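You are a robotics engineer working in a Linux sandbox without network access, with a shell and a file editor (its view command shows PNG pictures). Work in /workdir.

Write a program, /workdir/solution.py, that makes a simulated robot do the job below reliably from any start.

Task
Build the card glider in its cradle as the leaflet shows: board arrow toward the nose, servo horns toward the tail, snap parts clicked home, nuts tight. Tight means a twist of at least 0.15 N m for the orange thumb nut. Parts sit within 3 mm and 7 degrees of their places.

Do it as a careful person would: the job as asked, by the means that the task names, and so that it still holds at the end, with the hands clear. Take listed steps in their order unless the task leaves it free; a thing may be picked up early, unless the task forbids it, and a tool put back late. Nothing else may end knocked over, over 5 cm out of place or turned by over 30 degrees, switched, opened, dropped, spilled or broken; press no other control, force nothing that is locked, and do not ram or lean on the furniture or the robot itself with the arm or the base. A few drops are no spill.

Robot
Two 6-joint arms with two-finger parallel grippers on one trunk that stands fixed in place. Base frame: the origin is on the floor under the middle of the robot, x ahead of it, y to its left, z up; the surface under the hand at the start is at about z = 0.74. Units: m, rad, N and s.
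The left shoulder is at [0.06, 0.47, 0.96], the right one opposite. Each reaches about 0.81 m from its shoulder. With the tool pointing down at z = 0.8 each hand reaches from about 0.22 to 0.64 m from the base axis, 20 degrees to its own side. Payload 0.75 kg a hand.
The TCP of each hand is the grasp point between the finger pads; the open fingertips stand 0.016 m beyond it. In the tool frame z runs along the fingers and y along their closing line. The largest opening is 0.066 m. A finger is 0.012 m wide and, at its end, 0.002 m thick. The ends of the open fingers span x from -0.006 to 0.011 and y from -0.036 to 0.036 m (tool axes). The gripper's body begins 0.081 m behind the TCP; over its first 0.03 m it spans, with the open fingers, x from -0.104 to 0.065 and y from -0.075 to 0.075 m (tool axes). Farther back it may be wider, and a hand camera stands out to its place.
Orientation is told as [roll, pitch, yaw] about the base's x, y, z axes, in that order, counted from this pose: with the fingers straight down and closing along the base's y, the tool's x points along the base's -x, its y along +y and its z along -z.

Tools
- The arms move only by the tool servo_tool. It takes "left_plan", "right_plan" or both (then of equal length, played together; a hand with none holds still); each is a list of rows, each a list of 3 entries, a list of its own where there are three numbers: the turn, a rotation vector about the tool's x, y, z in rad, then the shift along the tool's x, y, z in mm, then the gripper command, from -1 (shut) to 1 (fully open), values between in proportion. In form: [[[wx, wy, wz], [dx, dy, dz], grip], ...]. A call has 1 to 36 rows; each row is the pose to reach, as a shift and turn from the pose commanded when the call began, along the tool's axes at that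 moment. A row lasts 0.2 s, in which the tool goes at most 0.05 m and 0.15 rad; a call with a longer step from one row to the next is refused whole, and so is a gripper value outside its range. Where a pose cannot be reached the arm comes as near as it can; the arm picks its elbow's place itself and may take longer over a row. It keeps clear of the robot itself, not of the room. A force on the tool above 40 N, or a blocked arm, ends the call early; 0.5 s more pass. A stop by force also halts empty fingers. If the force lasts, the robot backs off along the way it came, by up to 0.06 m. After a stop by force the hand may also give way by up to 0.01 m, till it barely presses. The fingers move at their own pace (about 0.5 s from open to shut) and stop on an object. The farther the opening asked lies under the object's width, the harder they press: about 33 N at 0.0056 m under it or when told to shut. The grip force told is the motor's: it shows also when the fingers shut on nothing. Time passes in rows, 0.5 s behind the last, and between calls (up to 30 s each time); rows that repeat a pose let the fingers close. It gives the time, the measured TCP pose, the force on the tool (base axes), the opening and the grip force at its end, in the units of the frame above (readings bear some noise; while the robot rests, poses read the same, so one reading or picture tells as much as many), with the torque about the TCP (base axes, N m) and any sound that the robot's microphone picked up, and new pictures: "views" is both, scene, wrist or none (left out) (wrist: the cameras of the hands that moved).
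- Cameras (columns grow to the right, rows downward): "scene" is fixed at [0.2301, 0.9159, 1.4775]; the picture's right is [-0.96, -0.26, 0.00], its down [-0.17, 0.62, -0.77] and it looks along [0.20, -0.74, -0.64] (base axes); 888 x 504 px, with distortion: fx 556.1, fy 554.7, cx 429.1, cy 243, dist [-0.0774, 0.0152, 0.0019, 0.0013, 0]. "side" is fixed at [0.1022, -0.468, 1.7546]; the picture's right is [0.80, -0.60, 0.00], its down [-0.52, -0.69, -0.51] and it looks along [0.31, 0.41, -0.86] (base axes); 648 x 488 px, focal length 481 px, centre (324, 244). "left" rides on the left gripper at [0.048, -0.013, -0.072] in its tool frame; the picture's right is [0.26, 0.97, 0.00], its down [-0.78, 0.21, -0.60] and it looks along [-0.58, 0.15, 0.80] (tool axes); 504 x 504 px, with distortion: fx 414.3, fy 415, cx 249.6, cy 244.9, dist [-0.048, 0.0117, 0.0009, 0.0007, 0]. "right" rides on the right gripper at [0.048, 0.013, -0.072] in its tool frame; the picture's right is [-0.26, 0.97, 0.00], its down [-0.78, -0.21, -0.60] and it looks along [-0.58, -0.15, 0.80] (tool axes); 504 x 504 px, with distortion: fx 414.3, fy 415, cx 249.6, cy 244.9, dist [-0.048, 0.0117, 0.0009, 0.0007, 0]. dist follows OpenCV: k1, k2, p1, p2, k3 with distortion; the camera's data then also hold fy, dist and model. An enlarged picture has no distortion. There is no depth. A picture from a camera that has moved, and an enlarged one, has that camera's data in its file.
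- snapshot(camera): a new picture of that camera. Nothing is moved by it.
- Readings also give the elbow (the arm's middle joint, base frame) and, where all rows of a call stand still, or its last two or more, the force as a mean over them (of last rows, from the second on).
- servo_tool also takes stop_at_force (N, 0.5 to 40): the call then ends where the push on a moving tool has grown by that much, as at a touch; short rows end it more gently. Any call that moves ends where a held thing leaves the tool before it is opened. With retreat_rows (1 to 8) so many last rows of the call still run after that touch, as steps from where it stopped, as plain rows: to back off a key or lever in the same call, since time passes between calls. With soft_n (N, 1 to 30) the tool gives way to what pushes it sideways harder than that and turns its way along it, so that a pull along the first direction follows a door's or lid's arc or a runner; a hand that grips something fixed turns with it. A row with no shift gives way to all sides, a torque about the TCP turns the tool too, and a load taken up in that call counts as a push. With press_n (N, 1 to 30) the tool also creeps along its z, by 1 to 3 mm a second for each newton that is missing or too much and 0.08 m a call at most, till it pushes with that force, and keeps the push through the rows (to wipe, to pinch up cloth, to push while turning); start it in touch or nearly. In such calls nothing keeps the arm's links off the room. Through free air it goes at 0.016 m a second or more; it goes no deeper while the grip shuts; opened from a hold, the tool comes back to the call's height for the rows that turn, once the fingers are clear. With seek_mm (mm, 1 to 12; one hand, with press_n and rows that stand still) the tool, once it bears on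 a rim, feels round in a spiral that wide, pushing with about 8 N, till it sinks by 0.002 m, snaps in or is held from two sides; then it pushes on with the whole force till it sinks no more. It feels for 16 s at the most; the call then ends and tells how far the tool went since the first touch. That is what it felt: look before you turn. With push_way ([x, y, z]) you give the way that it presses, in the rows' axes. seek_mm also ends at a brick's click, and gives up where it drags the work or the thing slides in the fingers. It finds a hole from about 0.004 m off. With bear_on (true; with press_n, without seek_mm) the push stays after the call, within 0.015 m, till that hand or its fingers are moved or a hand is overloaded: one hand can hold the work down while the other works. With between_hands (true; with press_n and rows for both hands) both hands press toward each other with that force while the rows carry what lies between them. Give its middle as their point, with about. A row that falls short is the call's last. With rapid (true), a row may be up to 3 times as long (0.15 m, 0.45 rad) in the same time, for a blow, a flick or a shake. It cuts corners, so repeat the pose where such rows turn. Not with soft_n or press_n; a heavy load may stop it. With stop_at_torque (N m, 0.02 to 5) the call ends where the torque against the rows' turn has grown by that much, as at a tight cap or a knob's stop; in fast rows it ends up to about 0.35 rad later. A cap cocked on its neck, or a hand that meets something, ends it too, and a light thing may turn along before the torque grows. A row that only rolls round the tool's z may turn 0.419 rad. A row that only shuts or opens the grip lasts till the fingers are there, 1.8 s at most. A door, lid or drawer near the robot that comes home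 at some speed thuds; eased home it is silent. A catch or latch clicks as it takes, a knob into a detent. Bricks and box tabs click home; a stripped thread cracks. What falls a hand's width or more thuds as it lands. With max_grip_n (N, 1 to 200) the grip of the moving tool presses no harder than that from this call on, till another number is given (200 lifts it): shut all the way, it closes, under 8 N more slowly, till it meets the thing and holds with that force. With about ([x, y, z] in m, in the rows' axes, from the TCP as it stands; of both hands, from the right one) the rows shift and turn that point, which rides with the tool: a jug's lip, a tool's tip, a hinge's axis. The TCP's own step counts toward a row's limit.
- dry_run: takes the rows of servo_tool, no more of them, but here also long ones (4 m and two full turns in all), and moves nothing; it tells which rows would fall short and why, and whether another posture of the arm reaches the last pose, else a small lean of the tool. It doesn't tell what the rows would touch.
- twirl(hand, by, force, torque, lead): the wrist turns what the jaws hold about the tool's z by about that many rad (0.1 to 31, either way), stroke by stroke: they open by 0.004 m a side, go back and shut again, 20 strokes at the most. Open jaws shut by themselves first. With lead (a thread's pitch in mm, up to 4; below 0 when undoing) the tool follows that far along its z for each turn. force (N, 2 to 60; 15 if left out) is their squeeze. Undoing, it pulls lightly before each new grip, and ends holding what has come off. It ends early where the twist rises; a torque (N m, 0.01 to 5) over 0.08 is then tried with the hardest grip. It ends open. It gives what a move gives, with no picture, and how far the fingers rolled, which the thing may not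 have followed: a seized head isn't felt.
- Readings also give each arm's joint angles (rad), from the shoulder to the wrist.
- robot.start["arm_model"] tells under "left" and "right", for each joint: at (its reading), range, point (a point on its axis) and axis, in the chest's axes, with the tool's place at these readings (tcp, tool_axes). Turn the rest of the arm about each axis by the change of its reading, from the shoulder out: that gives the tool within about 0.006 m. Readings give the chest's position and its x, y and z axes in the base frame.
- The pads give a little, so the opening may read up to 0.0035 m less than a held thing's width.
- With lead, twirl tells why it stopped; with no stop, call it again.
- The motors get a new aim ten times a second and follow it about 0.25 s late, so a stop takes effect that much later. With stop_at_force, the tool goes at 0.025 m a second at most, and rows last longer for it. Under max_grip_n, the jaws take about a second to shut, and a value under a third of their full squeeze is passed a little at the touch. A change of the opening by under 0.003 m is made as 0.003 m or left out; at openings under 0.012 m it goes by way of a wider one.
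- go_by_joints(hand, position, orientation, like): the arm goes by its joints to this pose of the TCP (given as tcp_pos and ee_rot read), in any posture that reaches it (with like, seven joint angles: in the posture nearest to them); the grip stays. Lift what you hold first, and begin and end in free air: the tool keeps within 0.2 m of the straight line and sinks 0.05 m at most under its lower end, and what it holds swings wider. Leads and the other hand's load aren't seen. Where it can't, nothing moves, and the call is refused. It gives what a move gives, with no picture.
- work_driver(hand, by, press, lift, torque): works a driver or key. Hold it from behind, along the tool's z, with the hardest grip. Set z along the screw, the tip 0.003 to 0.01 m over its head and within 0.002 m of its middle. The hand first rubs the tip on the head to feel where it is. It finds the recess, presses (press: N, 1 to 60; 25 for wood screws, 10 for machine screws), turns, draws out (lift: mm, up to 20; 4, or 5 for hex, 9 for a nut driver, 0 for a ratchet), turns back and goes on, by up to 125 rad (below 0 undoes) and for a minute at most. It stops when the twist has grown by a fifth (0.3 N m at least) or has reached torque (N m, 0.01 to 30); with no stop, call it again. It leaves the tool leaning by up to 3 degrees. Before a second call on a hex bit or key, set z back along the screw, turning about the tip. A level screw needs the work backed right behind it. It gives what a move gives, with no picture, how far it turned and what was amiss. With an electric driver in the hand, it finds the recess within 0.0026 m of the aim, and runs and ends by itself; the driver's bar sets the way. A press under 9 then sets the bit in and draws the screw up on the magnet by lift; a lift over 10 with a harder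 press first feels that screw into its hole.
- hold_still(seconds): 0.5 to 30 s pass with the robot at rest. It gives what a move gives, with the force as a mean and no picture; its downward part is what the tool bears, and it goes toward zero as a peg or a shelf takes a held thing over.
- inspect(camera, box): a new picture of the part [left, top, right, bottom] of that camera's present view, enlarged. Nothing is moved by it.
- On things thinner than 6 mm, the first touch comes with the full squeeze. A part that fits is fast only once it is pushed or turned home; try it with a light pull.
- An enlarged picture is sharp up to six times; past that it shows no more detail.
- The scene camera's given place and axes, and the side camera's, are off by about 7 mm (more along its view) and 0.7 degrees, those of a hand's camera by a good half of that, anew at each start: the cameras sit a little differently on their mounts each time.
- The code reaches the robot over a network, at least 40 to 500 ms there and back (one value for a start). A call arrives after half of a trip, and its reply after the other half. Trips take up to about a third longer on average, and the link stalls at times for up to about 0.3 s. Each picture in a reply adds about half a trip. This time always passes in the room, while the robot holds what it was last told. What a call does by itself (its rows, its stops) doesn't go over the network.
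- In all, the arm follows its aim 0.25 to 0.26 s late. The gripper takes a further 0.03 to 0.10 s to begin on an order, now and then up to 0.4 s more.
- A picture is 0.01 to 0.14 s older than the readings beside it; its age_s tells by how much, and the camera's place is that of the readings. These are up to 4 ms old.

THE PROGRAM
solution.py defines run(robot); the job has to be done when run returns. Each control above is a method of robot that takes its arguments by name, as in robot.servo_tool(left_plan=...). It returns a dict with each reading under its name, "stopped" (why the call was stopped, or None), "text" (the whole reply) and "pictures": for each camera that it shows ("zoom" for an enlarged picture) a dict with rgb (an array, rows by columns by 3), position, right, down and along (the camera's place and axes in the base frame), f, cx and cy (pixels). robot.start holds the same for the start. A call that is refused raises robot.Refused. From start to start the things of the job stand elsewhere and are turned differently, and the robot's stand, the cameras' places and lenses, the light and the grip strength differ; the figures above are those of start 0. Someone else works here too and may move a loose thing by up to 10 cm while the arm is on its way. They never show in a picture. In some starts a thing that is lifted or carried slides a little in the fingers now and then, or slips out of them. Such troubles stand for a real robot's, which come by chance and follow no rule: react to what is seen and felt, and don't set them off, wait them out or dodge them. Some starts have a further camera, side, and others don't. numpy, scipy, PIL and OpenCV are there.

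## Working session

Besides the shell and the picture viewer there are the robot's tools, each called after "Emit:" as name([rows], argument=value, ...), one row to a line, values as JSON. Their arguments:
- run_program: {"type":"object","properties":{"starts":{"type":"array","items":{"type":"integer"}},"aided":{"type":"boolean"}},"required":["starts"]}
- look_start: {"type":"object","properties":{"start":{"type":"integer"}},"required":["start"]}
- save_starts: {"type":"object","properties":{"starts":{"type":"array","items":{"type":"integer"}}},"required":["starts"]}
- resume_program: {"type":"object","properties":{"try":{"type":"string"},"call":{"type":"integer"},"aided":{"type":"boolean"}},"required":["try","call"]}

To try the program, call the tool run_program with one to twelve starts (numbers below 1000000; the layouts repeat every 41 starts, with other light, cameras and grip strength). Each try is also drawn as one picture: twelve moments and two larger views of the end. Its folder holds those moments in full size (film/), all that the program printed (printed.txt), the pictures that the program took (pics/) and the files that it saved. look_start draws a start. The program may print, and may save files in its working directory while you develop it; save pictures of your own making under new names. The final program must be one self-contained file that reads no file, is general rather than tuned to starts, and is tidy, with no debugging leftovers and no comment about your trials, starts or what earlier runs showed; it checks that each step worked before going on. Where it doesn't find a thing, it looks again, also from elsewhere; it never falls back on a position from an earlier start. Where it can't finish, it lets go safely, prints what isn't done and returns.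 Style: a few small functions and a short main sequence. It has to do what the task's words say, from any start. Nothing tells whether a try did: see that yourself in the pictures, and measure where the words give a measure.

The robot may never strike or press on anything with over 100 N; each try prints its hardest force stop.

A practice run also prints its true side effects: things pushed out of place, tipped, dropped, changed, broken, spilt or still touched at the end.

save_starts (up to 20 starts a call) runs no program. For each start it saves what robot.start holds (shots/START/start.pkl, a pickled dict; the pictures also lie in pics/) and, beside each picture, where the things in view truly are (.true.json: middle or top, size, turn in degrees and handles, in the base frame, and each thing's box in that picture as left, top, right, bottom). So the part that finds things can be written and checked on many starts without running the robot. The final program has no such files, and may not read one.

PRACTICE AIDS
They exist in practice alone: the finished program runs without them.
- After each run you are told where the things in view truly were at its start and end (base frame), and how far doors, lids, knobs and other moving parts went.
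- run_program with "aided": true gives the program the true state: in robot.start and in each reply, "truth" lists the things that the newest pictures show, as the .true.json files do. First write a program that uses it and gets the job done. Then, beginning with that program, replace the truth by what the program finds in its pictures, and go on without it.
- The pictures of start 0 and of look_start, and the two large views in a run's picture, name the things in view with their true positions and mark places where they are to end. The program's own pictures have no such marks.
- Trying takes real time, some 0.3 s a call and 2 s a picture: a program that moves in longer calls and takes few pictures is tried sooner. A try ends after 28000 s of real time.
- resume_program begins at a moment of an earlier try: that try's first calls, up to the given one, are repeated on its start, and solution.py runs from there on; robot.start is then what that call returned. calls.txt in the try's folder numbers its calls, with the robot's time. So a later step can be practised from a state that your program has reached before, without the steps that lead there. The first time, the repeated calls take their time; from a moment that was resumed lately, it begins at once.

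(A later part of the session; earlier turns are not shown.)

Emit:
run_program(starts=[7,9,13,0,1,3,4,5,6,8,10,11], aided=true)

```text
start 7: the program ran to its end; ended at 1336 s after 495 calls; force stops 0; side effects: none; picture: runs/025_start7/film.png
truly, at the start (base frame, m): glider battery middle [0.695, -0.307, 0.751], turned 47.0 degrees; glider receiver middle [0.622, 0.026, 0.75], turned -25.0 degrees; card tailplane middle [0.375, 0.331, 0.745], turned -16.0 degrees; glider servo middle [0.353, 0.159, 0.757], turned 53.0 degrees; glider servo middle [0.31, 0.189, 0.757], turned -84.0 degrees; glider servo middle [0.283, 0.078, 0.757], turned -11.0 degrees; glider servo middle [0.261, 0.325, 0.757], turned -92.0 degrees; left card wing middle [0.457, -0.188, 0.745], turned -104.0 degrees; right card wing middle [0.308, -0.118, 0.745], turned -173.0 degrees; glider control board middle [0.638, 0.171, 0.745], turned 178.0 degrees; glider tail boom middle [0.455, 0.494, 0.762], turned -91.0 degrees; card tail fin middle [0.538, 0.309, 0.75], turned -75.0 degrees; glider nose middle [0.606, -0.059, 0.752], turned 136.0 degrees; clear glider hatch middle [0.591, 0.53, 0.751], turned -66.0 degrees; orange thumb nut middle [0.472, -0.359, 0.749], turned -111.0 degrees; orange thumb nut middle [0.352, -0.011, 0.749], turned 152.0 degrees
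truly, at the end (base frame, m): glider battery middle [0.695, -0.307, 0.751], turned 47.0 degrees; glider receiver middle [0.622, 0.026, 0.75], turned -25.0 degrees; card tailplane middle [0.375, 0.331, 0.745], turned -16.0 degrees; glider servo middle [0.353, 0.159, 0.757], turned 53.0 degrees; glider servo middle [0.31, 0.189, 0.757], turned -84.0 degrees; glider servo middle [0.283, 0.078, 0.757], turned -11.0 degrees; glider servo middle [0.261, 0.325, 0.757], turned -92.0 degrees; left card wing middle [0.457, -0.188, 0.745], turned -104.0 degrees; right card wing middle [0.308, -0.118, 0.745], turned -173.0 degrees; glider control board middle [0.46, 0.064, 0.779], turned -90.0 degrees; glider tail boom middle [0.455, 0.494, 0.762], turned -91.0 degrees; card tail fin middle [0.538, 0.309, 0.75], turned -75.0 degrees; glider nose middle [0.606, -0.059, 0.752], turned 136.0 degrees; clear glider hatch middle [0.591, 0.53, 0.751], turned -66.0 degrees; orange thumb nut middle [0.472, -0.359, 0.749], turned -111.0 degrees; orange thumb nut middle [0.352, -0.011, 0.749], turned 152.0 degrees
Stopped: the receiver is not where it was.
Not done: receiver, battery, boom, servo, servo, servo, servo, tailplane, fin, left wing, right wing, nut, nut, hatch, nose

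start 9: the program ran to its end; ended at 2653 s after 1293 calls; force stops 0; side effects: none; picture: runs/025_start9/film.png
truly, at the start (base frame, m): glider battery middle [0.504, -0.089, 0.751], turned 51.0 degrees; glider receiver middle [0.631, 0.244, 0.75], turned -3.0 degrees; card tailplane middle [0.396, 0.515, 0.745], turned 4.0 degrees; glider servo middle [0.558, 0.251, 0.757], turned 167.0 degrees; glider servo middle [0.314, 0.395, 0.757], turned 151.0 degrees; glider servo middle [0.289, 0.244, 0.757], turned 139.0 degrees; glider servo middle [0.325, 0.171, 0.757], turned -13.0 degrees; left card wing middle [0.7, -0.177, 0.745], turned -36.0 degrees; right card wing middle [0.37, -0.103, 0.745], turned 156.0 degrees; glider control board middle [0.588, 0.433, 0.745], turned -24.0 degrees; glider tail boom middle [0.496, 0.51, 0.762], turned -80.0 degrees; card tail fin middle [0.308, 0.473, 0.746], turned -5.0 degrees; glider nose middle [0.412, -0.254, 0.752], turned -96.0 degrees; clear glider hatch middle [0.662, 0.6, 0.751], turned 176.0 degrees; orange thumb nut middle [0.255, -0.008, 0.749], turned -23.0 degrees; orange thumb nut middle [0.327, 0.04, 0.749], turned 107.0 degrees
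truly, at the end (base frame, m): glider battery middle [0.459, 0.062, 0.776], turned 90.0 degrees; glider receiver middle [0.46, 0.163, 0.775], turned -90.0 degrees; card tailplane middle [0.461, 0.344, 0.797], turned -91.0 degrees; glider servo middle [0.403, 0.156, 0.791], turned -91.0 degrees; glider servo middle [0.461, 0.292, 0.791], turned -90.0 degrees; glider servo middle [0.461, 0.247, 0.791], turned -90.0 degrees; glider servo middle [0.517, 0.155, 0.791], turned -90.0 degrees; left card wing middle [0.573, 0.095, 0.789], turned -91.0 degrees; right card wing middle [0.347, 0.096, 0.789], turned -89.0 degrees; glider control board middle [0.46, 0.114, 0.779], turned -90.0 degrees; glider tail boom middle [0.461, 0.28, 0.792], turned -90.0 degrees; card tail fin middle [0.461, 0.342, 0.838], turned -90.0 degrees; glider nose middle [0.459, -0.006, 0.782], turned -90.0 degrees; clear glider hatch middle [0.46, 0.11, 0.8], turned 89.0 degrees; orange thumb nut middle [0.402, 0.077, 0.803], turned 163.0 degrees; orange thumb nut middle [0.518, 0.076, 0.803], turned -24.0 degrees
The glider is built.

start 13: the program ran to its end; ended at 2967 s after 1372 calls; force stops 0; side effects: none; picture: runs/025_start13/film.png
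truly, at the start (base frame, m): glider battery middle [0.594, -0.029, 0.751], turned 30.0 degrees; glider receiver middle [0.241, 0.164, 0.75], turned -59.0 degrees; card tailplane middle [0.48, 0.483, 0.745], turned -103.0 degrees; glider servo middle [0.57, 0.159, 0.757], turned -147.0 degrees; glider servo middle [0.303, 0.101, 0.757], turned 34.0 degrees; glider servo middle [0.482, 0.19, 0.757], turned 110.0 degrees; glider servo middle [0.25, 0.04, 0.757], turned -45.0 degrees; left card wing middle [0.518, -0.329, 0.745], turned 8.0 degrees; right card wing middle [0.337, -0.227, 0.745], turned -100.0 degrees; glider control board middle [0.54, 0.051, 0.745], turned 92.0 degrees; glider tail boom middle [0.284, 0.324, 0.754], turned 90.0 degrees; card tail fin middle [0.473, 0.285, 0.75], turned 17.0 degrees; glider nose middle [0.693, -0.228, 0.752], turned -49.0 degrees; clear glider hatch middle [0.648, 0.413, 0.751], turned -106.0 degrees; orange thumb nut middle [0.334, -0.351, 0.749], turned -19.0 degrees; orange thumb nut middle [0.3, -0.051, 0.749], turned 16.0 degrees
truly, at the end (base frame, m): glider battery middle [0.41, -0.038, 0.776], turned 90.0 degrees; glider receiver middle [0.41, 0.064, 0.775], turned -90.0 degrees; card tailplane middle [0.412, 0.244, 0.797], turned -90.0 degrees; glider servo middle [0.411, 0.192, 0.791], turned -91.0 degrees; glider servo middle [0.467, 0.056, 0.791], turned -90.0 degrees; glider servo middle [0.353, 0.057, 0.791], turned -90.0 degrees; glider servo middle [0.411, 0.148, 0.791], turned -90.0 degrees; left card wing middle [0.523, -0.005, 0.789], turned -90.0 degrees; right card wing middle [0.297, -0.003, 0.789], turned -91.0 degrees; glider control board middle [0.41, 0.014, 0.779], turned -90.0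 degrees; glider tail boom middle [0.411, 0.181, 0.792], turned -90.0 degrees; card tail fin middle [0.411, 0.242, 0.838], turned -91.0 degrees; glider nose middle [0.41, -0.105, 0.782], turned -90.0 degrees; clear glider hatch middle [0.41, 0.01, 0.8], turned -90.0 degrees; orange thumb nut middle [0.468, -0.023, 0.803], turned -131.0 degrees; orange thumb nut middle [0.352, -0.023, 0.803], turned -38.0 degrees
solution.py:1927: RuntimeWarning: invalid value encountered in arccos
  log('PLAN', kind, *['| %s w%d o%d c%.1f lean %.0f at %s' % (s.arm.side, s.grasp.width, s.opening, s.cost, np.arccos(-s.tool[2, 2]) / DEG, s.where[:2, 3].round()) for s in stations])  #D
The glider is built.

start 0: the program ran to its end; ended at 3057 s after 1499 calls; force stops 0; side effects: none; picture: runs/025_start0/film.png
truly, at the start (base frame, m): glider battery middle [0.661, -0.182, 0.751], turned -75.0 degrees; glider receiver middle [0.31, 0.012, 0.75], turned -78.0 degrees; card tailplane middle [0.339, 0.427, 0.745], turned 78.0 degrees; glider servo middle [0.617, 0.332, 0.757], turned 27.0 degrees; glider servo middle [0.568, 0.009, 0.757], turned 29.0 degrees; glider servo middle [0.558, 0.081, 0.757], turned -82.0 degrees; glider servo middle [0.309, 0.245, 0.757], turned -95.0 degrees; left card wing middle [0.601, -0.358, 0.745], turned 123.0 degrees; right card wing middle [0.405, -0.202, 0.745], turned -172.0 degrees; glider control board middle [0.326, 0.106, 0.745], turned 105.0 degrees; glider tail boom middle [0.41, 0.332, 0.754], turned -2.0 degrees; card tail fin middle [0.489, 0.471, 0.746], turned 136.0 degrees; glider nose middle [0.567, -0.117, 0.752], turned -180.0 degrees; clear glider hatch middle [0.694, 0.473, 0.751], turned -42.0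 degrees; orange thumb nut middle [0.305, -0.414, 0.749], turned 128.0 degrees; orange thumb nut middle [0.334, -0.345, 0.749], turned 118.0 degrees
truly, at the end (base frame, m): glider battery middle [0.46, 0.012, 0.776], turned -90.0 degrees; glider receiver middle [0.46, 0.114, 0.775], turned -90.0 degrees; card tailplane middle [0.461, 0.294, 0.797], turned -90.0 degrees; glider servo middle [0.517, 0.106, 0.791], turned -90.0 degrees; glider servo middle [0.46, 0.242, 0.791], turned -90.0 degrees; glider servo middle [0.461, 0.198, 0.791], turned -90.0 degrees; glider servo middle [0.403, 0.106, 0.791], turned -90.0 degrees; left card wing middle [0.572, 0.044, 0.789], turned -91.0 degrees; right card wing middle [0.347, 0.045, 0.789], turned -89.0 degrees; glider control board middle [0.46, 0.064, 0.779], turned -90.0 degrees; glider tail boom middle [0.46, 0.23, 0.792], turned -90.0 degrees; card tail fin middle [0.46, 0.288, 0.838], turned 90.0 degrees; glider nose middle [0.459, -0.056, 0.782], turned -90.0 degrees; clear glider hatch middle [0.46, 0.06, 0.8], turned -90.0 degrees; orange thumb nut middle [0.518, 0.026, 0.803], turned -11.0 degrees; orange thumb nut middle [0.402, 0.027, 0.803], turned 170.0 degrees
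The glider is built.

start 1: the program ran to its end; ended at 2673 s after 1178 calls; force stops 0; side effects: none; picture: runs/025_start1/film.png
truly, at the start (base frame, m): glider battery middle [0.281, -0.335, 0.751], turned 130.0 degrees; glider receiver middle [0.516, 0.069, 0.75], turned 1.0 degrees; card tailplane middle [0.378, 0.404, 0.745], turned -8.0 degrees; glider servo middle [0.432, 0.282, 0.757], turned 174.0 degrees; glider servo middle [0.302, 0.037, 0.757], turned 48.0 degrees; glider servo middle [0.295, -0.061, 0.757], turned -40.0 degrees; glider servo middle [0.305, 0.13, 0.757], turned 76.0 degrees; left card wing middle [0.477, -0.237, 0.745], turned -78.0 degrees; right card wing middle [0.271, -0.215, 0.745], turned 119.0 degrees; glider control board middle [0.636, 0.34, 0.745], turned -166.0 degrees; glider tail boom middle [0.482, 0.438, 0.762], turned -96.0 degrees; card tail fin middle [0.271, 0.31, 0.746], turned 25.0 degrees; glider nose middle [0.486, -0.4, 0.752], turned 133.0 degrees; clear glider hatch middle [0.592, 0.536, 0.751], turned -112.0 degrees; orange thumb nut middle [0.508, -0.095, 0.749], turned 176.0 degrees; orange thumb nut middle [0.621, -0.292, 0.749], turned -71.0 degrees
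truly, at the end (base frame, m): glider battery middle [0.41, -0.038, 0.776], turned -90.0 degrees; glider receiver middle [0.411, 0.064, 0.775], turned -90.0 degrees; card tailplane middle [0.411, 0.244, 0.797], turned -90.0 degrees; glider servo middle [0.353, 0.056, 0.791], turned -90.0 degrees; glider servo middle [0.411, 0.148, 0.791], turned -90.0 degrees; glider servo middle [0.411, 0.191, 0.791], turned -90.0 degrees; glider servo middle [0.468, 0.056, 0.791], turned -90.0 degrees; left card wing middle [0.523, -0.006, 0.789], turned -91.0 degrees; right card wing middle [0.297, -0.004, 0.789], turned -90.0 degrees; glider control board middle [0.41, 0.014, 0.779], turned -90.0 degrees; glider tail boom middle [0.411, 0.18, 0.792], turned -90.0 degrees; card tail fin middle [0.411, 0.242, 0.838], turned -90.0 degrees; glider nose middle [0.41, -0.106, 0.782], turned -90.0 degrees; clear glider hatch middle [0.41, 0.01, 0.8], turned 90.0 degrees; orange thumb nut middle [0.468, -0.023, 0.803], turned 137.0 degrees; orange thumb nut middle [0.352, -0.023, 0.803], turned -88.0 degrees
The glider is built.

start 3: the program ran to its end; ended at 3068 s after 1496 calls; force stops 0; side effects: none; picture: runs/025_start3/film.png
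truly, at the start (base frame, m): glider battery middle [0.625, -0.277, 0.751], turned 135.0 degrees; glider receiver middle [0.578, 0.198, 0.75], turned -148.0 degrees; card tailplane middle [0.351, 0.562, 0.745], turned 87.0 degrees; glider servo middle [0.34, 0.169, 0.757], turned 27.0 degrees; glider servo middle [0.341, 0.279, 0.757], turned -120.0 degrees; glider servo middle [0.58, 0.141, 0.757], turned 19.0 degrees; glider servo middle [0.366, 0.391, 0.757], turned -67.0 degrees; left card wing middle [0.563, -0.056, 0.745], turned -13.0 degrees; right card wing middle [0.423, -0.201, 0.745], turned -6.0 degrees; glider control board middle [0.549, 0.312, 0.745], turned -152.0 degrees; glider tail boom middle [0.524, 0.444, 0.754], turned 133.0 degrees; card tail fin middle [0.261, 0.382, 0.745], turned -71.0 degrees; glider nose middle [0.364, -0.393, 0.752], turned 158.0 degrees; clear glider hatch middle [0.682, 0.473, 0.751], turned -110.0 degrees; orange thumb nut middle [0.477, -0.342, 0.749], turned 85.0 degrees; orange thumb nut middle [0.547, -0.309, 0.749], turned 143.0 degrees
truly, at the end (base frame, m): glider battery middle [0.46, 0.012, 0.776], turned 90.0 degrees; glider receiver middle [0.46, 0.114, 0.775], turned 90.0 degrees; card tailplane middle [0.459, 0.293, 0.797], turned -89.0 degrees; glider servo middle [0.517, 0.106, 0.791], turned -90.0 degrees; glider servo middle [0.403, 0.106, 0.791], turned -90.0 degrees; glider servo middle [0.459, 0.242, 0.791], turned -90.0 degrees; glider servo middle [0.459, 0.198, 0.791], turned -90.0 degrees; left card wing middle [0.572, 0.046, 0.789], turned -90.0 degrees; right card wing middle [0.347, 0.045, 0.789], turned -89.0 degrees; glider control board middle [0.46, 0.064, 0.779], turned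 -90.0 degrees; glider tail boom middle [0.46, 0.23, 0.792], turned -90.0 degrees; card tail fin middle [0.46, 0.292, 0.838], turned -90.0 degrees; glider nose middle [0.459, -0.056, 0.782], turned -90.0 degrees; clear glider hatch middle [0.46, 0.06, 0.8], turned -90.0 degrees; orange thumb nut middle [0.518, 0.027, 0.803], turned -105.0 degrees; orange thumb nut middle [0.402, 0.027, 0.803], turned 32.0 degrees
The glider is built.

start 4: the program ran to its end; ended at 2842 s after 1320 calls; force stops 0; side effects: none; picture: runs/025_start4/film.png
truly, at the start (base frame, m): glider battery middle [0.324, -0.44, 0.751], turned -160.0 degrees; glider receiver middle [0.515, -0.287, 0.75], turned 6.0 degrees; card tailplane middle [0.334, 0.452, 0.745], turned 31.0 degrees; glider servo middle [0.305, 0.136, 0.757], turned 155.0 degrees; glider servo middle [0.287, 0.025, 0.757], turned 0.0 degrees; glider servo middle [0.617, 0.108, 0.757], turned 116.0 degrees; glider servo middle [0.403, 0.231, 0.757], turned -116.0 degrees; left card wing middle [0.589, -0.15, 0.745], turned 17.0 degrees; right card wing middle [0.351, -0.208, 0.745], turned 100.0 degrees; glider control board middle [0.604, 0.193, 0.745], turned 73.0 degrees; glider tail boom middle [0.472, 0.395, 0.754], turned -85.0 degrees; card tail fin middle [0.285, 0.213, 0.746], turned 84.0 degrees; glider nose middle [0.594, -0.359, 0.752], turned 38.0 degrees; clear glider hatch middle [0.637, 0.402, 0.751], turned 123.0 degrees; orange thumb nut middle [0.306, -0.097, 0.749], turned 113.0 degrees; orange thumb nut middle [0.341, -0.351, 0.749], turned -76.0 degrees
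truly, at the end (base frame, m): glider battery middle [0.459, -0.088, 0.776], turned 90.0 degrees; glider receiver middle [0.46, 0.014, 0.775], turned 90.0 degrees; card tailplane middle [0.46, 0.194, 0.797], turned -89.0 degrees; glider servo middle [0.46, 0.098, 0.791], turned -90.0 degrees; glider servo middle [0.403, 0.006, 0.791], turned -90.0 degrees; glider servo middle [0.46, 0.142, 0.791], turned -90.0 degrees; glider servo middle [0.517, 0.006, 0.791], turned -90.0 degrees; left card wing middle [0.572, -0.055, 0.789], turned -90.0 degrees; right card wing middle [0.346, -0.054, 0.789], turned -90.0 degrees; glider control board middle [0.46, -0.036, 0.779], turned -91.0 degrees; glider tail boom middle [0.46, 0.131, 0.792], turned -90.0 degrees; card tail fin middle [0.46, 0.192, 0.838], turned -91.0 degrees; glider nose middle [0.459, -0.155, 0.782], turned -91.0 degrees; clear glider hatch middle [0.46, -0.04, 0.8], turned 90.0 degrees; orange thumb nut middle [0.402, -0.073, 0.803], turned 62.0 degrees; orange thumb nut middle [0.518, -0.073, 0.803], turned 42.0 degrees
The glider is built.

start 5: the program ran to its end; ended at 2497 s after 1141 calls; force stops 0; side effects: none; picture: runs/025_start5/film.png
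truly, at the start (base frame, m): glider battery middle [0.37, -0.38, 0.751], turned 178.0 degrees; glider receiver middle [0.228, -0.014, 0.75], turned -156.0 degrees; card tailplane middle [0.304, 0.482, 0.745], turned 104.0 degrees; glider servo middle [0.423, 0.289, 0.757], turned -124.0 degrees; glider servo middle [0.53, 0.039, 0.757], turned 148.0 degrees; glider servo middle [0.245, 0.376, 0.757], turned 105.0 degrees; glider servo middle [0.256, 0.297, 0.757], turned -47.0 degrees; left card wing middle [0.549, -0.192, 0.745], turned 47.0 degrees; right card wing middle [0.272, -0.12, 0.745], turned -110.0 degrees; glider control board middle [0.622, -0.055, 0.745], turned 95.0 degrees; glider tail boom middle [0.441, 0.414, 0.762], turned -93.0 degrees; card tail fin middle [0.352, 0.299, 0.746], turned 3.0 degrees; glider nose middle [0.474, -0.423, 0.752], turned -86.0 degrees; clear glider hatch middle [0.601, 0.384, 0.751], turned -141.0 degrees; orange thumb nut middle [0.28, -0.318, 0.749], turned 36.0 degrees; orange thumb nut middle [0.341, -0.228, 0.749], turned 161.0 degrees
truly, at the end (base frame, m): glider battery middle [0.409, -0.038, 0.776], turned -90.0 degrees; glider receiver middle [0.41, 0.064, 0.775], turned -90.0 degrees; card tailplane middle [0.412, 0.244, 0.797], turned -91.0 degrees; glider servo middle [0.467, 0.056, 0.791], turned -90.0 degrees; glider servo middle [0.411, 0.192, 0.791], turned -91.0 degrees; glider servo middle [0.411, 0.148, 0.791], turned -90.0 degrees; glider servo middle [0.353, 0.056, 0.791], turned -90.0 degrees; left card wing middle [0.523, -0.005, 0.789], turned -90.0 degrees; right card wing middle [0.296, -0.004, 0.789], turned -90.0 degrees; glider control board middle [0.41, 0.014, 0.779], turned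 -91.0 degrees; glider tail boom middle [0.411, 0.181, 0.792], turned -90.0 degrees; card tail fin middle [0.411, 0.242, 0.838], turned -90.0 degrees; glider nose middle [0.409, -0.105, 0.782], turned -90.0 degrees; clear glider hatch middle [0.41, 0.01, 0.8], turned 90.0 degrees; orange thumb nut middle [0.352, -0.023, 0.803], turned 30.0 degrees; orange thumb nut middle [0.468, -0.023, 0.803], turned -144.0 degrees
The glider is built.

start 6: the program ran to its end; ended at 3117 s after 1436 calls; force stops 0; side effects: none; picture: runs/025_start6/film.png
truly, at the start (base frame, m): glider battery middle [0.474, -0.289, 0.751], turned -177.0 degrees; glider receiver middle [0.56, 0.097, 0.75], turned 174.0 degrees; card tailplane middle [0.415, 0.418, 0.745], turned -23.0 degrees; glider servo middle [0.294, 0.383, 0.757], turned -29.0 degrees; glider servo middle [0.384, 0.21, 0.757], turned 22.0 degrees; glider servo middle [0.584, 0.164, 0.757], turned 93.0 degrees; glider servo middle [0.579, 0.241, 0.757], turned -137.0 degrees; left card wing middle [0.36, -0.206, 0.745], turned -84.0 degrees; right card wing middle [0.362, -0.419, 0.745], turned 55.0 degrees; glider control board middle [0.295, 0.07, 0.745], turned -92.0 degrees; glider tail boom middle [0.471, 0.355, 0.754], turned -148.0 degrees; card tail fin middle [0.309, 0.179, 0.746], turned 159.0 degrees; glider nose middle [0.578, -0.341, 0.752], turned -44.0 degrees; clear glider hatch middle [0.666, 0.354, 0.751], turned 166.0 degrees; orange thumb nut middle [0.351, -0.107, 0.749], turned 17.0 degrees; orange thumb nut middle [0.505, -0.181, 0.749], turned -4.0 degrees
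truly, at the end (base frame, m): glider battery middle [0.46, -0.038, 0.776], turned -90.0 degrees; glider receiver middle [0.46, 0.064, 0.775], turned 90.0 degrees; card tailplane middle [0.46, 0.244, 0.797], turned -90.0 degrees; glider servo middle [0.46, 0.148, 0.791], turned -90.0 degrees; glider servo middle [0.517, 0.056, 0.791], turned -90.0 degrees; glider servo middle [0.46, 0.192, 0.791], turned -90.0 degrees; glider servo middle [0.403, 0.056, 0.791], turned -90.0 degrees; left card wing middle [0.572, -0.005, 0.789], turned -91.0 degrees; right card wing middle [0.346, -0.004, 0.789], turned -90.0 degrees; glider control board middle [0.46, 0.014, 0.779], turned -89.0 degrees; glider tail boom middle [0.46, 0.181, 0.792], turned -90.0 degrees; card tail fin middle [0.46, 0.242, 0.838], turned -90.0 degrees; glider nose middle [0.46, -0.105, 0.782], turned -90.0 degrees; clear glider hatch middle [0.46, 0.01, 0.8], turned 90.0 degrees; orange thumb nut middle [0.402, -0.023, 0.803], turned -113.0 degrees; orange thumb nut middle [0.518, -0.023, 0.803], turned 61.0 degrees
The glider is built.

start 8: the program ran to its end; ended at 3654 s after 1781 calls; force stops 1, the hardest at 40 N; side effects: none; picture: runs/025_start8/film.png
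truly, at the start (base frame, m): glider battery middle [0.668, -0.259, 0.751], turned 14.0 degrees; glider receiver middle [0.6, -0.022, 0.75], turned -28.0 degrees; card tailplane middle [0.408, 0.389, 0.745], turned -9.0 degrees; glider servo middle [0.288, 0.307, 0.757], turned -90.0 degrees; glider servo middle [0.579, 0.307, 0.757], turned 89.0 degrees; glider servo middle [0.339, 0.587, 0.757], turned 137.0 degrees; glider servo middle [0.33, 0.374, 0.757], turned -32.0 degrees; left card wing middle [0.51, -0.151, 0.745], turned -111.0 degrees; right card wing middle [0.334, -0.208, 0.745], turned 12.0 degrees; glider control board middle [0.559, 0.137, 0.745], turned 111.0 degrees; glider tail boom middle [0.724, 0.464, 0.754], turned -125.0 degrees; card tail fin middle [0.309, 0.14, 0.746], turned -90.0 degrees; glider nose middle [0.527, -0.29, 0.752], turned -145.0 degrees; clear glider hatch middle [0.527, 0.478, 0.751], turned 103.0 degrees; orange thumb nut middle [0.352, -0.368, 0.749], turned 55.0 degrees; orange thumb nut middle [0.458, -0.363, 0.749], turned -148.0 degrees
truly, at the end (base frame, m): glider battery middle [0.46, 0.012, 0.776], turned 90.0 degrees; glider receiver middle [0.46, 0.114, 0.775], turned 90.0 degrees; card tailplane middle [0.46, 0.294, 0.797], turned -90.0 degrees; glider servo middle [0.461, 0.198, 0.791], turned -90.0 degrees; glider servo middle [0.403, 0.107, 0.791], turned -90.0 degrees; glider servo middle [0.517, 0.106, 0.791], turned -90.0 degrees; glider servo middle [0.46, 0.242, 0.791], turned -90.0 degrees; left card wing middle [0.573, 0.047, 0.789], turned -90.0 degrees; right card wing middle [0.347, 0.046, 0.789], turned -90.0 degrees; glider control board middle [0.46, 0.064, 0.779], turned -90.0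 degrees; glider tail boom middle [0.46, 0.231, 0.792], turned -90.0 degrees; card tail fin middle [0.46, 0.292, 0.838], turned -89.0 degrees; glider nose middle [0.46, -0.055, 0.782], turned -90.0 degrees; clear glider hatch middle [0.46, 0.06, 0.8], turned -90.0 degrees; orange thumb nut middle [0.518, 0.027, 0.803], turned -40.0 degrees; orange thumb nut middle [0.402, 0.027, 0.803], turned 101.0 degrees
The glider is built.

start 10: the program ran to its end; ended at 2425 s after 1136 calls; force stops 0; side effects: none; picture: runs/025_start10/film.png
truly, at the start (base frame, m): glider battery middle [0.425, -0.353, 0.751], turned 78.0 degrees; glider receiver middle [0.29, -0.273, 0.75], turned -104.0 degrees; card tailplane middle [0.341, 0.281, 0.745], turned -2.0 degrees; glider servo middle [0.233, 0.285, 0.757], turned -83.0 degrees; glider servo middle [0.536, 0.001, 0.757], turned -91.0 degrees; glider servo middle [0.208, -0.282, 0.757], turned -103.0 degrees; glider servo middle [0.3, -0.188, 0.757], turned 76.0 degrees; left card wing middle [0.564, -0.27, 0.745], turned -91.0 degrees; right card wing middle [0.341, -0.464, 0.745], turned -100.0 degrees; glider control board middle [0.587, -0.127, 0.745], turned -28.0 degrees; glider tail boom middle [0.449, 0.304, 0.762], turned -87.0 degrees; card tail fin middle [0.317, 0.138, 0.746], turned -96.0 degrees; glider nose middle [0.565, -0.402, 0.752], turned -80.0 degrees; clear glider hatch middle [0.59, 0.268, 0.751], turned 172.0 degrees; orange thumb nut middle [0.201, -0.418, 0.749], turned 43.0 degrees; orange thumb nut middle [0.274, -0.045, 0.749], turned 104.0 degrees
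truly, at the end (base frame, m): glider battery middle [0.41, -0.138, 0.776], turned -90.0 degrees; glider receiver middle [0.411, -0.036, 0.775], turned 89.0 degrees; card tailplane middle [0.411, 0.144, 0.797], turned -90.0 degrees; glider servo middle [0.354, -0.043, 0.791], turned -90.0 degrees; glider servo middle [0.41, 0.048, 0.791], turned -90.0 degrees; glider servo middle [0.411, 0.092, 0.791], turned -90.0 degrees; glider servo middle [0.467, -0.044, 0.791], turned -90.0 degrees; left card wing middle [0.523, -0.104, 0.789], turned -90.0 degrees; right card wing middle [0.297, -0.103, 0.789], turned -91.0 degrees; glider control board middle [0.41, -0.086, 0.779], turned -90.0 degrees; glider tail boom middle [0.411, 0.08, 0.792], turned -90.0 degrees; card tail fin middle [0.412, 0.142, 0.838], turned -91.0 degrees; glider nose middle [0.409, -0.206, 0.782], turned -90.0 degrees; clear glider hatch middle [0.41, -0.09, 0.8], turned 90.0 degrees; orange thumb nut middle [0.352, -0.123, 0.803], turned 53.0 degrees; orange thumb nut middle [0.468, -0.123, 0.803], turned -145.0 degrees
The glider is built.

start 11: the program ran to its end; ended at 2942 s after 1168 calls; force stops 0; side effects: none; picture: runs/025_start11/film.png
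truly, at the start (base frame, m): glider battery middle [0.244, -0.281, 0.751], turned 37.0 degrees; glider receiver middle [0.27, 0.186, 0.75], turned -141.0 degrees; card tailplane middle [0.344, 0.397, 0.745], turned 151.0 degrees; glider servo middle [0.594, 0.256, 0.757], turned 88.0 degrees; glider servo middle [0.261, 0.522, 0.757], turned 148.0 degrees; glider servo middle [0.226, 0.282, 0.757], turned -24.0 degrees; glider servo middle [0.235, 0.012, 0.757], turned -94.0 degrees; left card wing middle [0.541, -0.228, 0.745], turned 11.0 degrees; right card wing middle [0.318, -0.178, 0.745], turned -87.0 degrees; glider control board middle [0.546, 0.214, 0.745], turned -7.0 degrees; glider tail boom middle [0.62, 0.36, 0.754], turned 178.0 degrees; card tail fin middle [0.575, 0.305, 0.748], turned 168.0 degrees; glider nose middle [0.536, -0.069, 0.752], turned -88.0 degrees; clear glider hatch middle [0.542, 0.529, 0.751], turned 85.0 degrees; orange thumb nut middle [0.345, -0.335, 0.749], turned 1.0 degrees; orange thumb nut middle [0.634, -0.245, 0.749], turned -47.0 degrees
truly, at the end (base frame, m): glider battery middle [0.409, 0.012, 0.776], turned -90.0 degrees; glider receiver middle [0.41, 0.114, 0.775], turned -90.0 degrees; card tailplane middle [0.41, 0.294, 0.797], turned -90.0 degrees; glider servo middle [0.353, 0.106, 0.791], turned -90.0 degrees; glider servo middle [0.41, 0.198, 0.791], turned -90.0 degrees; glider servo middle [0.41, 0.242, 0.791], turned -90.0 degrees; glider servo middle [0.466, 0.106, 0.791], turned -90.0 degrees; left card wing middle [0.522, 0.046, 0.789], turned -90.0 degrees; right card wing middle [0.297, 0.046, 0.789], turned -90.0 degrees; glider control board middle [0.41, 0.063, 0.779], turned -90.0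 degrees; glider tail boom middle [0.41, 0.23, 0.792], turned -90.0 degrees; card tail fin middle [0.41, 0.291, 0.838], turned -89.0 degrees; glider nose middle [0.409, -0.056, 0.782], turned -90.0 degrees; clear glider hatch middle [0.41, 0.059, 0.8], turned 90.0 degrees; orange thumb nut middle [0.468, 0.026, 0.803], turned -126.0 degrees; orange thumb nut middle [0.352, 0.027, 0.803], turned -93.0 degrees
The glider is built.
```

```bash
cd /workdir; for s in 7 9 13 0 1 3 4 5 6 8 10 11; do echo "== $s"; grep -E "TROUBLE|SLIDE|ROOM|Traceback|LOOSE" runs/025_start$s/log.txt | cut -c1-170; tail -1 runs/025_start$s/log.txt; done
```

```text
== 7
  51 p020   163s LOOSE missing [] [('receiver', array([ -2.78, -12.68,   0.48,  -2.08,   0.4 ])), ('nose', array([ -4.07, -12.13,   1.13,  -1.06,   0.27])), ('boom', arra
  92 p028   264s TROUBLE the receiver is not where it was
 152 p056   427s TROUBLE the receiver is not where it was
 224 p090   619s TROUBLE the receiver is not where it was
 283 p118   772s SLIDE receiver right [ 2.13 -5.38 13.75] [ -3.82 -21.67   0.  ] 48.00
 286 p119   796s TROUBLE the receiver is not where it was
 361 p153   989s TROUBLE the receiver is not where it was
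 433 p187  1179s TROUBLE the receiver is not where it was
 493 p215  1329s TROUBLE the receiver is not where it was
 495 p215  1336s CHECKPOINT end real 2555 cpu 420
== 9
  53 p021   169s LOOSE missing [] [('boom', array([  -4.32,  -16.26,   -0.62, -179.19,    0.44]))]
  94 p031   258s TROUBLE the receiver is not where it was
 502 p109  1022s TROUBLE the left wing slipped in the fingers
1293 p164  2652s CHECKPOINT end real 4359 cpu 471
== 13
  50 p020   155s LOOSE missing [] [('right wing', array([13.18,  1.78,  0.33,  0.19,  0.54])), ('boom', array([   8.9 ,    8.84,   -3.44, -179.61,   -0.17])), ('nose', ar
 136 p039   350s SLIDE battery right [ 2.51  2.9  14.21] [  8.68 -49.24   0.  ] 40.00
 139 p040   387s TROUBLE the battery is not where it was
 145 p042   403s SLIDE battery right [ 2.97  2.42 14.22] [  8.68 -49.24   0.  ] 40.00
 459 p097  1045s ROOM fin | left w44 o50 c0.6 lean 20 at [474. 322.] | left w44 o58 c3.6 lean 51 at [412. 445.]
 576 p122  1284s ROOM nut | right w24 o38 c0.0 lean 0 at [310. -50.] | right w24 o38 c0.0 lean 0 at [ 470. -440.]
1372 p168  2967s CHECKPOINT end real 4689 cpu 528
== 0
  51 p020   147s LOOSE missing [] []
1499 p156  3057s CHECKPOINT end real 4749 cpu 474
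== 1
  50 p020   166s LOOSE missing [] []
 133 p037   353s TROUBLE the battery slipped in the fingers
 168 p046   432s ROOM servo | left w13 o27 c0.0 lean 2 at [429. 287.] | left w13 o27 c0.0 lean 0 at [570. 360.]
1137 p144  2588s TROUBLE the nose is not where it was
1178 p152  2673s CHECKPOINT end real 4238 cpu 435
== 3
  51 p020   171s LOOSE missing [] [('boom', array([   0.25,    3.73,   -1.75, -179.62,   -0.39]))]
1496 p152  3068s CHECKPOINT end real 4678 cpu 487
== 4
  50 p020   156s LOOSE missing [] []
 147 p038   360s TROUBLE the receiver is not down in its seat
 189 p047   453s TROUBLE the battery is not where it was
1320 p162  2842s CHECKPOINT end real 4421 cpu 471
== 5
  62 p026   186s LOOSE missing [] []
 198 p052   480s ROOM servo | left w13 o27 c0.0 lean 0 at [426. 287.] | left w13 o27 c0.0 lean 0 at [570. 540.]
 387 p091   837s ROOM fin | left w44 o50 c3.6 lean 37 at [357. 334.] | left w44 o58 c3.0 lean 43 at [492. 505.]
 851 p134  1854s TROUBLE the right arm was stopped on its way
1141 p159  2497s CHECKPOINT end real 4052 cpu 449
== 6
  50 p020   158s LOOSE missing [] [('boom', array([  9.95, -18.83,   1.23,  -0.07,  -0.39]))]
1436 p155  3117s CHECKPOINT end real 4877 cpu 485
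== 8
  51 p020   158s LOOSE missing [] [('boom', array([ 21.88, -18.33,  -0.6 ,  -0.13,  -0.83]))]
 182 p046   451s TROUBLE the battery slipped in the fingers
 201 p051   499s TROUBLE the right arm was stopped on its way
1781 p169  3654s CHECKPOINT end real 5276 cpu 523
== 10
  75 p032   211s LOOSE missing [] [('nut', array([ 93.51, 141.38,  23.36,  -9.07,  61.49]))]
 274 p073   634s TROUBLE the right arm was stopped on its way
 282 p075   653s TROUBLE the right arm was stopped on its way
 363 p091   804s TROUBLE the right arm was stopped on its way
 377 p094   834s TROUBLE the right arm was stopped on its way
 436 p106   954s ROOM fin | left w44 o58 c2.6 lean 38 at [359. 134.] | left w44 o58 c3.0 lean 43 at [292. 485.]
 559 p131  1194s ROOM nut | right w24 o38 c0.0 lean 3 at [281. -46.] | right w24 o38 c0.0 lean 0 at [ 430. -340.]
 859 p151  1831s TROUBLE the nut is not where it was
1136 p175  2425s CHECKPOINT end real 4102 cpu 472
== 11
  51 p020   182s LOOSE missing [] [('boom', array([ -8.98,  -4.19,   0.9 , 179.28,   0.23]))]
1168 p140  2942s CHECKPOINT end real 4452 cpu 411
```

```bash
cd /workdir; awk '/CHECKPOINT fin/,/CHECKPOINT left wing/' runs/025_start0/log.txt | grep -v -E "   (lower|close|down|push)|swing" | cut -c1-260
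```

```text
 403 p091   871s CHECKPOINT fin real 1813 cpu 258
 405 p092   876s closely fin 0.84 level [0.5  0.81 0.82 0.84] lean [0.5  0.84 0.84 0.84] [0.61 0.59 -0.30 | -0.27 -0.17 -0.22] up [-0.01  0.99 -0.12] truth [-2.57  1.86 -0.64 -0.18 -0.35]
 405 p092   876s PLAN fin | left w44 o58 c1.6 lean 44 at [460. 449.] | left w44 o58 c2.3 lean 45 at [452. 502.] | left w18 o32 c0.0 lean 0 at [452. 500.] | left w18 o32 c0.0 lean 0 at [459. 292.]
 407 p093   892s again fin 0.86 [0.14 -0.54 0.12 | -0.51 0.09 0.37]
 409 p094   895s again fin 0.82 [0.03 -0.73 -0.18 | -0.45 -0.18 0.71]
 412 p094   900s shut 43.10 44 [-0.21 -0.56 0.96 | 0.15 -0.05 0.09]
 414 p095   903s held fin 0.69 283 [-0.29 -0.40 0.60 | 1.16 -0.01 0.57]
 423 p095   920s CHECKPOINT set down real 1913 cpu 274
 425 p096   925s closely fin 0.66 level [0.63 0.67 0.68 0.68] lean [0.66 0.67 0.66 0.66] [0.55 4.14 -1.16 | -5.43 -2.82 178.18] up [-0.06 -0.03  1.  ] truth [   0.11    0.51   -1.12 -179.77    3.93]
 425 p096   925s PLAN fin | left w44 o58 c0.1 lean 7 at [453. 504.] | left w44 o47 c0.6 lean 8 at [459. 292.]
 427 p097   934s again fin 0.38 [0.57 0.63 -1.92 | 0.94 -1.10 -0.22]
 429 p098   937s again fin 0.33 [0.52 -0.08 -0.91 | 0.29 -1.01 0.05]
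 432 p098   942s shut 43.00 44 [0.90 -0.33 -0.53 | -0.04 -0.05 -0.06]
 434 p099   945s held fin 0.37 447 [0.18 -0.24 0.10 | 0.22 -0.72 0.22]
 434 p099   945s held fin 0.45 389 [0.31 -1.00 -0.23 | -3.61 -1.05 -1.49]
 438 p100   957s cradle left 0.71 59 [0.36 0.05 0.33 | -0.02 0.03 0.10] prior 1.79
 438 p100   957s   cradle not taken
 438 p100   957s base 0.69 318 [1.29 -0.28 0.12 | -0.23 -0.08 0.33] shifted 0.69 [1.32 -0.29 0.04 | -0.31 -0.23 0.38]
 438 p100   957s held fin 0.49 380 [0.56 0.02 -1.24 | 0.06 0.09 -0.06]
 438 p100   957s OFF [-0.88 0.69 33.04 | 0.03 0.27 -0.49]
 440 p101   961s cradle left 0.77 29 [0.09 -0.03 0.51 | -0.04 0.07 0.10] prior 1.79
 440 p101   961s   cradle not taken
 440 p101   961s base 0.72 278 [1.10 -0.27 0.20 | -0.25 0.04 0.24] shifted 0.72 [1.11 -0.26 0.23 | -0.32 0.03 0.26]
 440 p101   961s held fin 0.52 380 [0.18 0.07 -0.47 | 0.07 -0.57 0.02]
 440 p101   961s OFF [-0.07 0.08 15.04 | 0.33 -0.10 0.05]
 440 p101   961s CHECKPOINT lined up real 1984 cpu 286
 447 p101   973s HEIGHT fin 0.37
 451 p101   979s    >> servo_tool None heard: snap
 456 p102   986s cradle left 0.49 86 [0.35 0.13 0.13 | -0.06 0.06 0.05] prior 1.79
 456 p102   986s base 0.63 549 [-0.48 -0.83 0.33 | 0.02 0.29 0.20] shifted 0.63 [-0.46 -0.85 0.35 | 0.06 0.39 0.18]
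 456 p102   986s FINAL fin 0.33 0.34 [-0.13 -0.26 -1.10 | 0.70 -0.03 0.17] [-0.08 -0.34 -1.72 | 0.94 -0.05 0.18]
 456 p102   986s CHECKPOINT left wing real 2028 cpu 288
```

```bash
cd /workdir; ls runs/025_start0/ov | sed -n '/09[5-9]/p;/10[0-2]/p'; dev/m 3 504 runs/025_start0/ov/*096* runs/025_start0/ov/*097* runs/025_start0/ov/*098* runs/025_start0/ov/*099* runs/025_start0/ov/*102*final*; cat src/04_see.py
```

```text
p095_held.jpg
p096_fin.jpg
p097_fin.jpg
p098_fin.jpg
p099_held.jpg
p100_base.jpg
p100_cradle.jpg
p100_held.jpg
p101_base.jpg
p101_cradle.jpg
p101_held.jpg
p102_base.jpg
p102_cradle.jpg
p102_final.jpg
# ---------------------------------------------------------------- fitting shapes to pictures


def pixel_grid(low, high, step):
    return np.stack(np.meshgrid(*(np.arange(a, b + 1, step) for a, b in zip(low, high))), -1)


class Picture:
    """A hand camera's picture; `where` is the camera's pose and `hand` are the fingers before it."""

    def __init__(self, data, arm):
        self.smooth = cv2.GaussianBlur(np.asarray(data['rgb'], np.float32), (0, 0), 0.7)
        self.size = np.array(self.smooth.shape[1::-1])
        self.focal = np.array([data['f'], data.get('fy', data['f'])])
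        self.centre = np.array([data['cx'], data['cy']])
        self.dist = np.array(data.get('dist', np.zeros(5)), float)
        self.arm, self.joints, self.fingers = arm, arm.joints, Shape(black=mirrored(*finger(arm.opening)))
        self.locate()

    def locate(self):
        self.tool, self.where = self.arm.tool_at(self.joints), self.arm.camera_at(self.joints)
        self.eye, self.hand = self.where[:3, 3], [(self.fingers, self.tool)]

    def bend(self, flat):
        k1, k2, p1, p2, _ = self.dist
        square = np.minimum(flat ** 2 @ (1, 1), 2.5)[..., None]
        return flat * (1 + k1 * square + k2 * square ** 2 + 2 * (flat @ (p2, p1))[..., None]) + square * (p2, p1)

    def pixels(self, points):
        local = carry(inv(self.where), points)
        return self.bend(local[..., :2] / np.maximum(local[..., 2:], 1)) * self.focal + self.centre

    def rays(self, pixels):
        flat = seen = (np.asarray(pixels, float) - self.centre) / self.focal
        for _ in range(3):
            flat = flat + seen - self.bend(flat)
        return unit(np.insert(flat, 2, 1, axis=-1)) @ self.where[:3, :3].T

    def on_level(self, pixels, z):
        rays = self.rays(pixels)
        return self.eye + rays * (z - self.eye[2]) / np.minimum(rays[..., 2:], -0.01)

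    def shows(self, pixels):
        return ((pixels > 3) & (pixels < self.size - 4)).all(-1)

    def expected(self, things):
        """For each pixel, the distance and the colour number of the nearest of these things."""
        grid = pixel_grid((2, 2), self.size - 1, 4)
        return [cv2.resize(np.float32(values).reshape(grid.shape[:2]), tuple(self.size), interpolation=cv2.INTER_NEAREST)
                for values in trace(things, self.eye, self.rays(grid.reshape(-1, 2)))[:2]]

    def depths(self, things):
        """How far the view is free of these things in and close to each pixel."""
        return np.pad(cv2.erode(self.expected(things)[0], np.ones((9, 9)))[1:-1, 1:-1], 1)

    @cached_property
    def likeness(self):
        """For each colour, how surely each pixel has it rather than the table's or a better fitting one."""
        red, green, blue = np.moveaxis(np.log(self.smooth + 6), 2, 0)
        light, warm, cool = (red + green + blue) / 3, red - green, blue - green
        tint = np.dstack([light, warm, cool])
        table = (warm + cool < -0.25) & (warm < -0.08) & (cool < 0.03) & (light > 3.7)
        if table.mean() > 0.2 or self.arm.table_tint is None:
            self.arm.table_tint = np.median(tint[table], axis=0)
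        tint -= self.arm.table_tint
        density = np.array([np.exp(-0.5 * (tint - middle) ** 2 @ spread ** -2) / spread.prod()
                            for middle, spread in zip(np.float32(TINT), np.float32(TINT_SPREAD))])
        rival = np.array([density[1:].max(0) / 4] + [density[0] + density.max(0) / 8] * (len(TINT) - 1))
        return density / (density + rival + 0.5)


def match(picture, shape, where, reach, depths):
    """Slides the shape over the picture by up to `reach` mm: how well its colours agree at best, and where."""
    middle = carry(where, shape.middle)
    distance = norm(middle - picture.eye)
    scale = picture.focal[0] / distance
    step = max(1, int(scale * shape.radius / 18))
    most = min(int(reach * scale / step), 20) * step
    outline = np.clip(picture.pixels(carry(where, shape.corners)), -150, picture.size + 150).astype(int)
    low, high = outline.min(0) - 3 * step, outline.max(0) + 3 * step
    grid, field = pixel_grid(low, high, step), pixel_grid(low - most, high + most, step).astype(np.float32)
    colour = trace([(shape, where)], picture.eye, picture.rays(grid.reshape(-1, 2)))[1].reshape(grid.shape[:2])
    near = (cv2.dilate(np.uint8(colour > 0), np.ones((5, 5))) > 0) & (colour != COLOUR['hole'])
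    if not near.any():
        return 0.0, where
    free, agreement, weights, shown = cv2.remap(depths, field, None, cv2.INTER_NEAREST), 0, 0, 0
    for tint in np.unique(colour[near]):
        members, seen = np.float32(near & (colour == tint)), np.float32(free > distance if tint else free >= FAR)
        agreed = cv2.remap(picture.likeness[tint], field, None, cv2.INTER_NEAREST) * seen
        agreed, counted = (cv2.matchTemplate(values, members, cv2.TM_CCORR) for values in (agreed, seen))
        weight = np.sqrt(members.sum())
        agreement += weight * np.log((np.maximum(agreed, 0) + 0.3) / (counted + 1))
        weights, shown = weights + weight, shown + counted
    score = np.exp(agreement / weights) * np.minimum(shown / near.sum() / 0.6, 1)
    lag = np.array(np.unravel_index(score.argmax(), score.shape))[::-1] * step - most
    return float(score.max()), pose(picture.on_level(picture.pixels(middle) + lag, middle[2]) - middle) @ where


def matches(picture, shape, guesses, reach, depths):
    """The match for each guessed pose, best first."""
    return sorted((match(picture, shape, where, reach, depths) for where in guesses), key=lambda found: -found[0])


class Edges:
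    """The visible edge points of a shape in a picture, and the edges that the picture has across each of them."""

    def __init__(self, picture, shape, where, others, span):
        self.picture, self.span, eye = picture, span, picture.eye
        scale = norm(carry(where, shape.middle) - eye) / picture.focal[0]
        edge, fraction = shape.edge_samples(carry(inv(where), eye), min(5 * scale, shape.radius / 12))
        start, end = shape.corners[shape.edges[edge, 0]], shape.corners[shape.edges[edge, 1]]
        local = start + fraction[:, None] * (end - start)
        inside = picture.shows(picture.pixels(carry(where, local)))
        local, along = local[inside], (end - start)[inside] @ where[:3, :3].T
        points = carry(where, local)
        across = unit(np.cross(points - eye, along))
        (far_a, colour_a, normal_a), (far_b, colour_b, normal_b) = (
            trace([(shape, where), *others], eye, unit(points + side * across - eye)) for side in (0.04, -0.04))
        differ = (colour_a != colour_b) | (abs(far_a - far_b) > 2) | ((normal_a * normal_b).sum(1) < 0.9)
        keep = differ & (np.minimum(far_a, far_b) > norm(points - eye, axis=1) - 0.6)
        self.local, self.at = local[keep], picture.pixels(points[keep])
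        self.across = unit(picture.pixels(points[keep] + 0.1 * across[keep]) - self.at)
        self.contrast = LOG_RGB[colour_a[keep]] - LOG_RGB[colour_b[keep]]
        self.slopes = np.stack([self.offsets(where @ nudge(step)) for step in np.eye(6) * 1e-4], 1) * 1e4

    def offsets(self, where):
        return ((self.picture.pixels(carry(where, self.local)) - self.at) * self.across).sum(1)

    def response(self):
        line = self.at[:, None] + np.arange(-self.span - 1, self.span + 2)[None, :, None] * self.across[:, None]
        along = self.across[:, None, ::-1] * (1, -1)
        profile = sum(cv2.remap(self.picture.smooth, (line + side * along).astype(np.float32), None,
                                cv2.INTER_LINEAR, borderMode=cv2.BORDER_REPLICATE) for side in (-1.5, 0, 1.5)) / 3
        change = profile[:, 2:] - profile[:, :-2]
        level = np.sqrt(profile[:, self.span + 1].mean(-1, keepdims=True) + 30)
        expected = (change * unit(self.contrast)[:, None]).sum(-1)
        distinct = norm(self.contrast, axis=1, keepdims=True) > 1.0
        return np.where(distinct, np.maximum(expected, 0), norm(change, axis=-1)) / level

    def peaks(self):
        """Offsets and weights (0 to 1) of the strongest edges across each point."""
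        response = self.response()
        left, middle, right = response[:, :-2], response[:, 1:-1], response[:, 2:]
        weight = np.where((middle > left) & (middle >= right), middle ** 2 / (middle ** 2 + 1.0), 0)
        fine = 0.5 * (left - right) / np.minimum(left - 2 * middle + right, -1e-6)
        offset = np.arange(1 - self.span, self.span, dtype=np.float32) + np.clip(fine, -0.5, 0.5)
        best = np.argsort(-weight, axis=1)[:, :6]
        return (np.take_along_axis(np.float32(values), best, 1) for values in (offset, weight))


def best_nudge(edges, middle, spread):
    """The nudge that lays most edge points on found edges, with its score and information matrix."""
    (offset, weight), slopes, span, stiffness = edges.peaks(), edges.slopes, edges.span, inv(spread)
    guesses = np.zeros((1, 6))
    if span > 6:
        drawn = np.random.default_rng(0).normal(size=(1500, 6)) @ np.linalg.cholesky(spread).T + middle
        lags = np.arange(-span, span + 1)
        table = (weight[..., None] * np.exp(-0.5 * ((offset[..., None] - lags) / (span / 7)) ** 2)).max(1)
        index = np.clip(np.rint(drawn @ slopes.T).astype(int) + span, 0, 2 * span)
        guesses = np.vstack([guesses, drawn[np.argsort(-table[np.arange(len(table)), index].sum(1))[:24]]])
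    for width in np.geomspace(max(span / 6, 1.0), 0.7, 7):
        pull = weight * np.exp(np.float32(-0.5 / width ** 2) * (offset - np.float32(guesses @ slopes.T)[..., None]) ** 2)
        aim, pull = offset[np.arange(len(offset)), pull.argmax(2)], pull.max(2)
        weighted = slopes.T * pull[:, None] / (1.5 * width) ** 2
        information = weighted @ slopes
        guesses = np.linalg.solve(information + stiffness,
                                  weighted @ aim[..., None] + (stiffness @ middle)[:, None])[..., 0]
    away = guesses - middle
    best = np.argmax(pull.sum(1) - ((away @ stiffness) * away).sum(1))
    return guesses[best], pull[best].mean(), information[best]


class Fit:
    """The pose of a shape, near a guess, that agrees best with the edges in a picture."""

    def __init__(self, picture, shape, guess, spread, others, spans=(14, 7, 4)):
        self.where = guess
        for span in spans:
            edges = Edges(picture, shape, self.where, others, span)
            self.count, self.extent = len(edges.at), len(np.unique(edges.at // 4, axis=0))
            if self.count < 15:
                self.score = 0.0
                return
            step, self.score, information = best_nudge(edges, gap(self.where, guess), spread)
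            self.where = self.where @ nudge(step)
        self.spread = inv(information + inv(doubt(50, 30)))


def best_fit(fits):
    return max(fits, key=lambda fit: fit.score)
```

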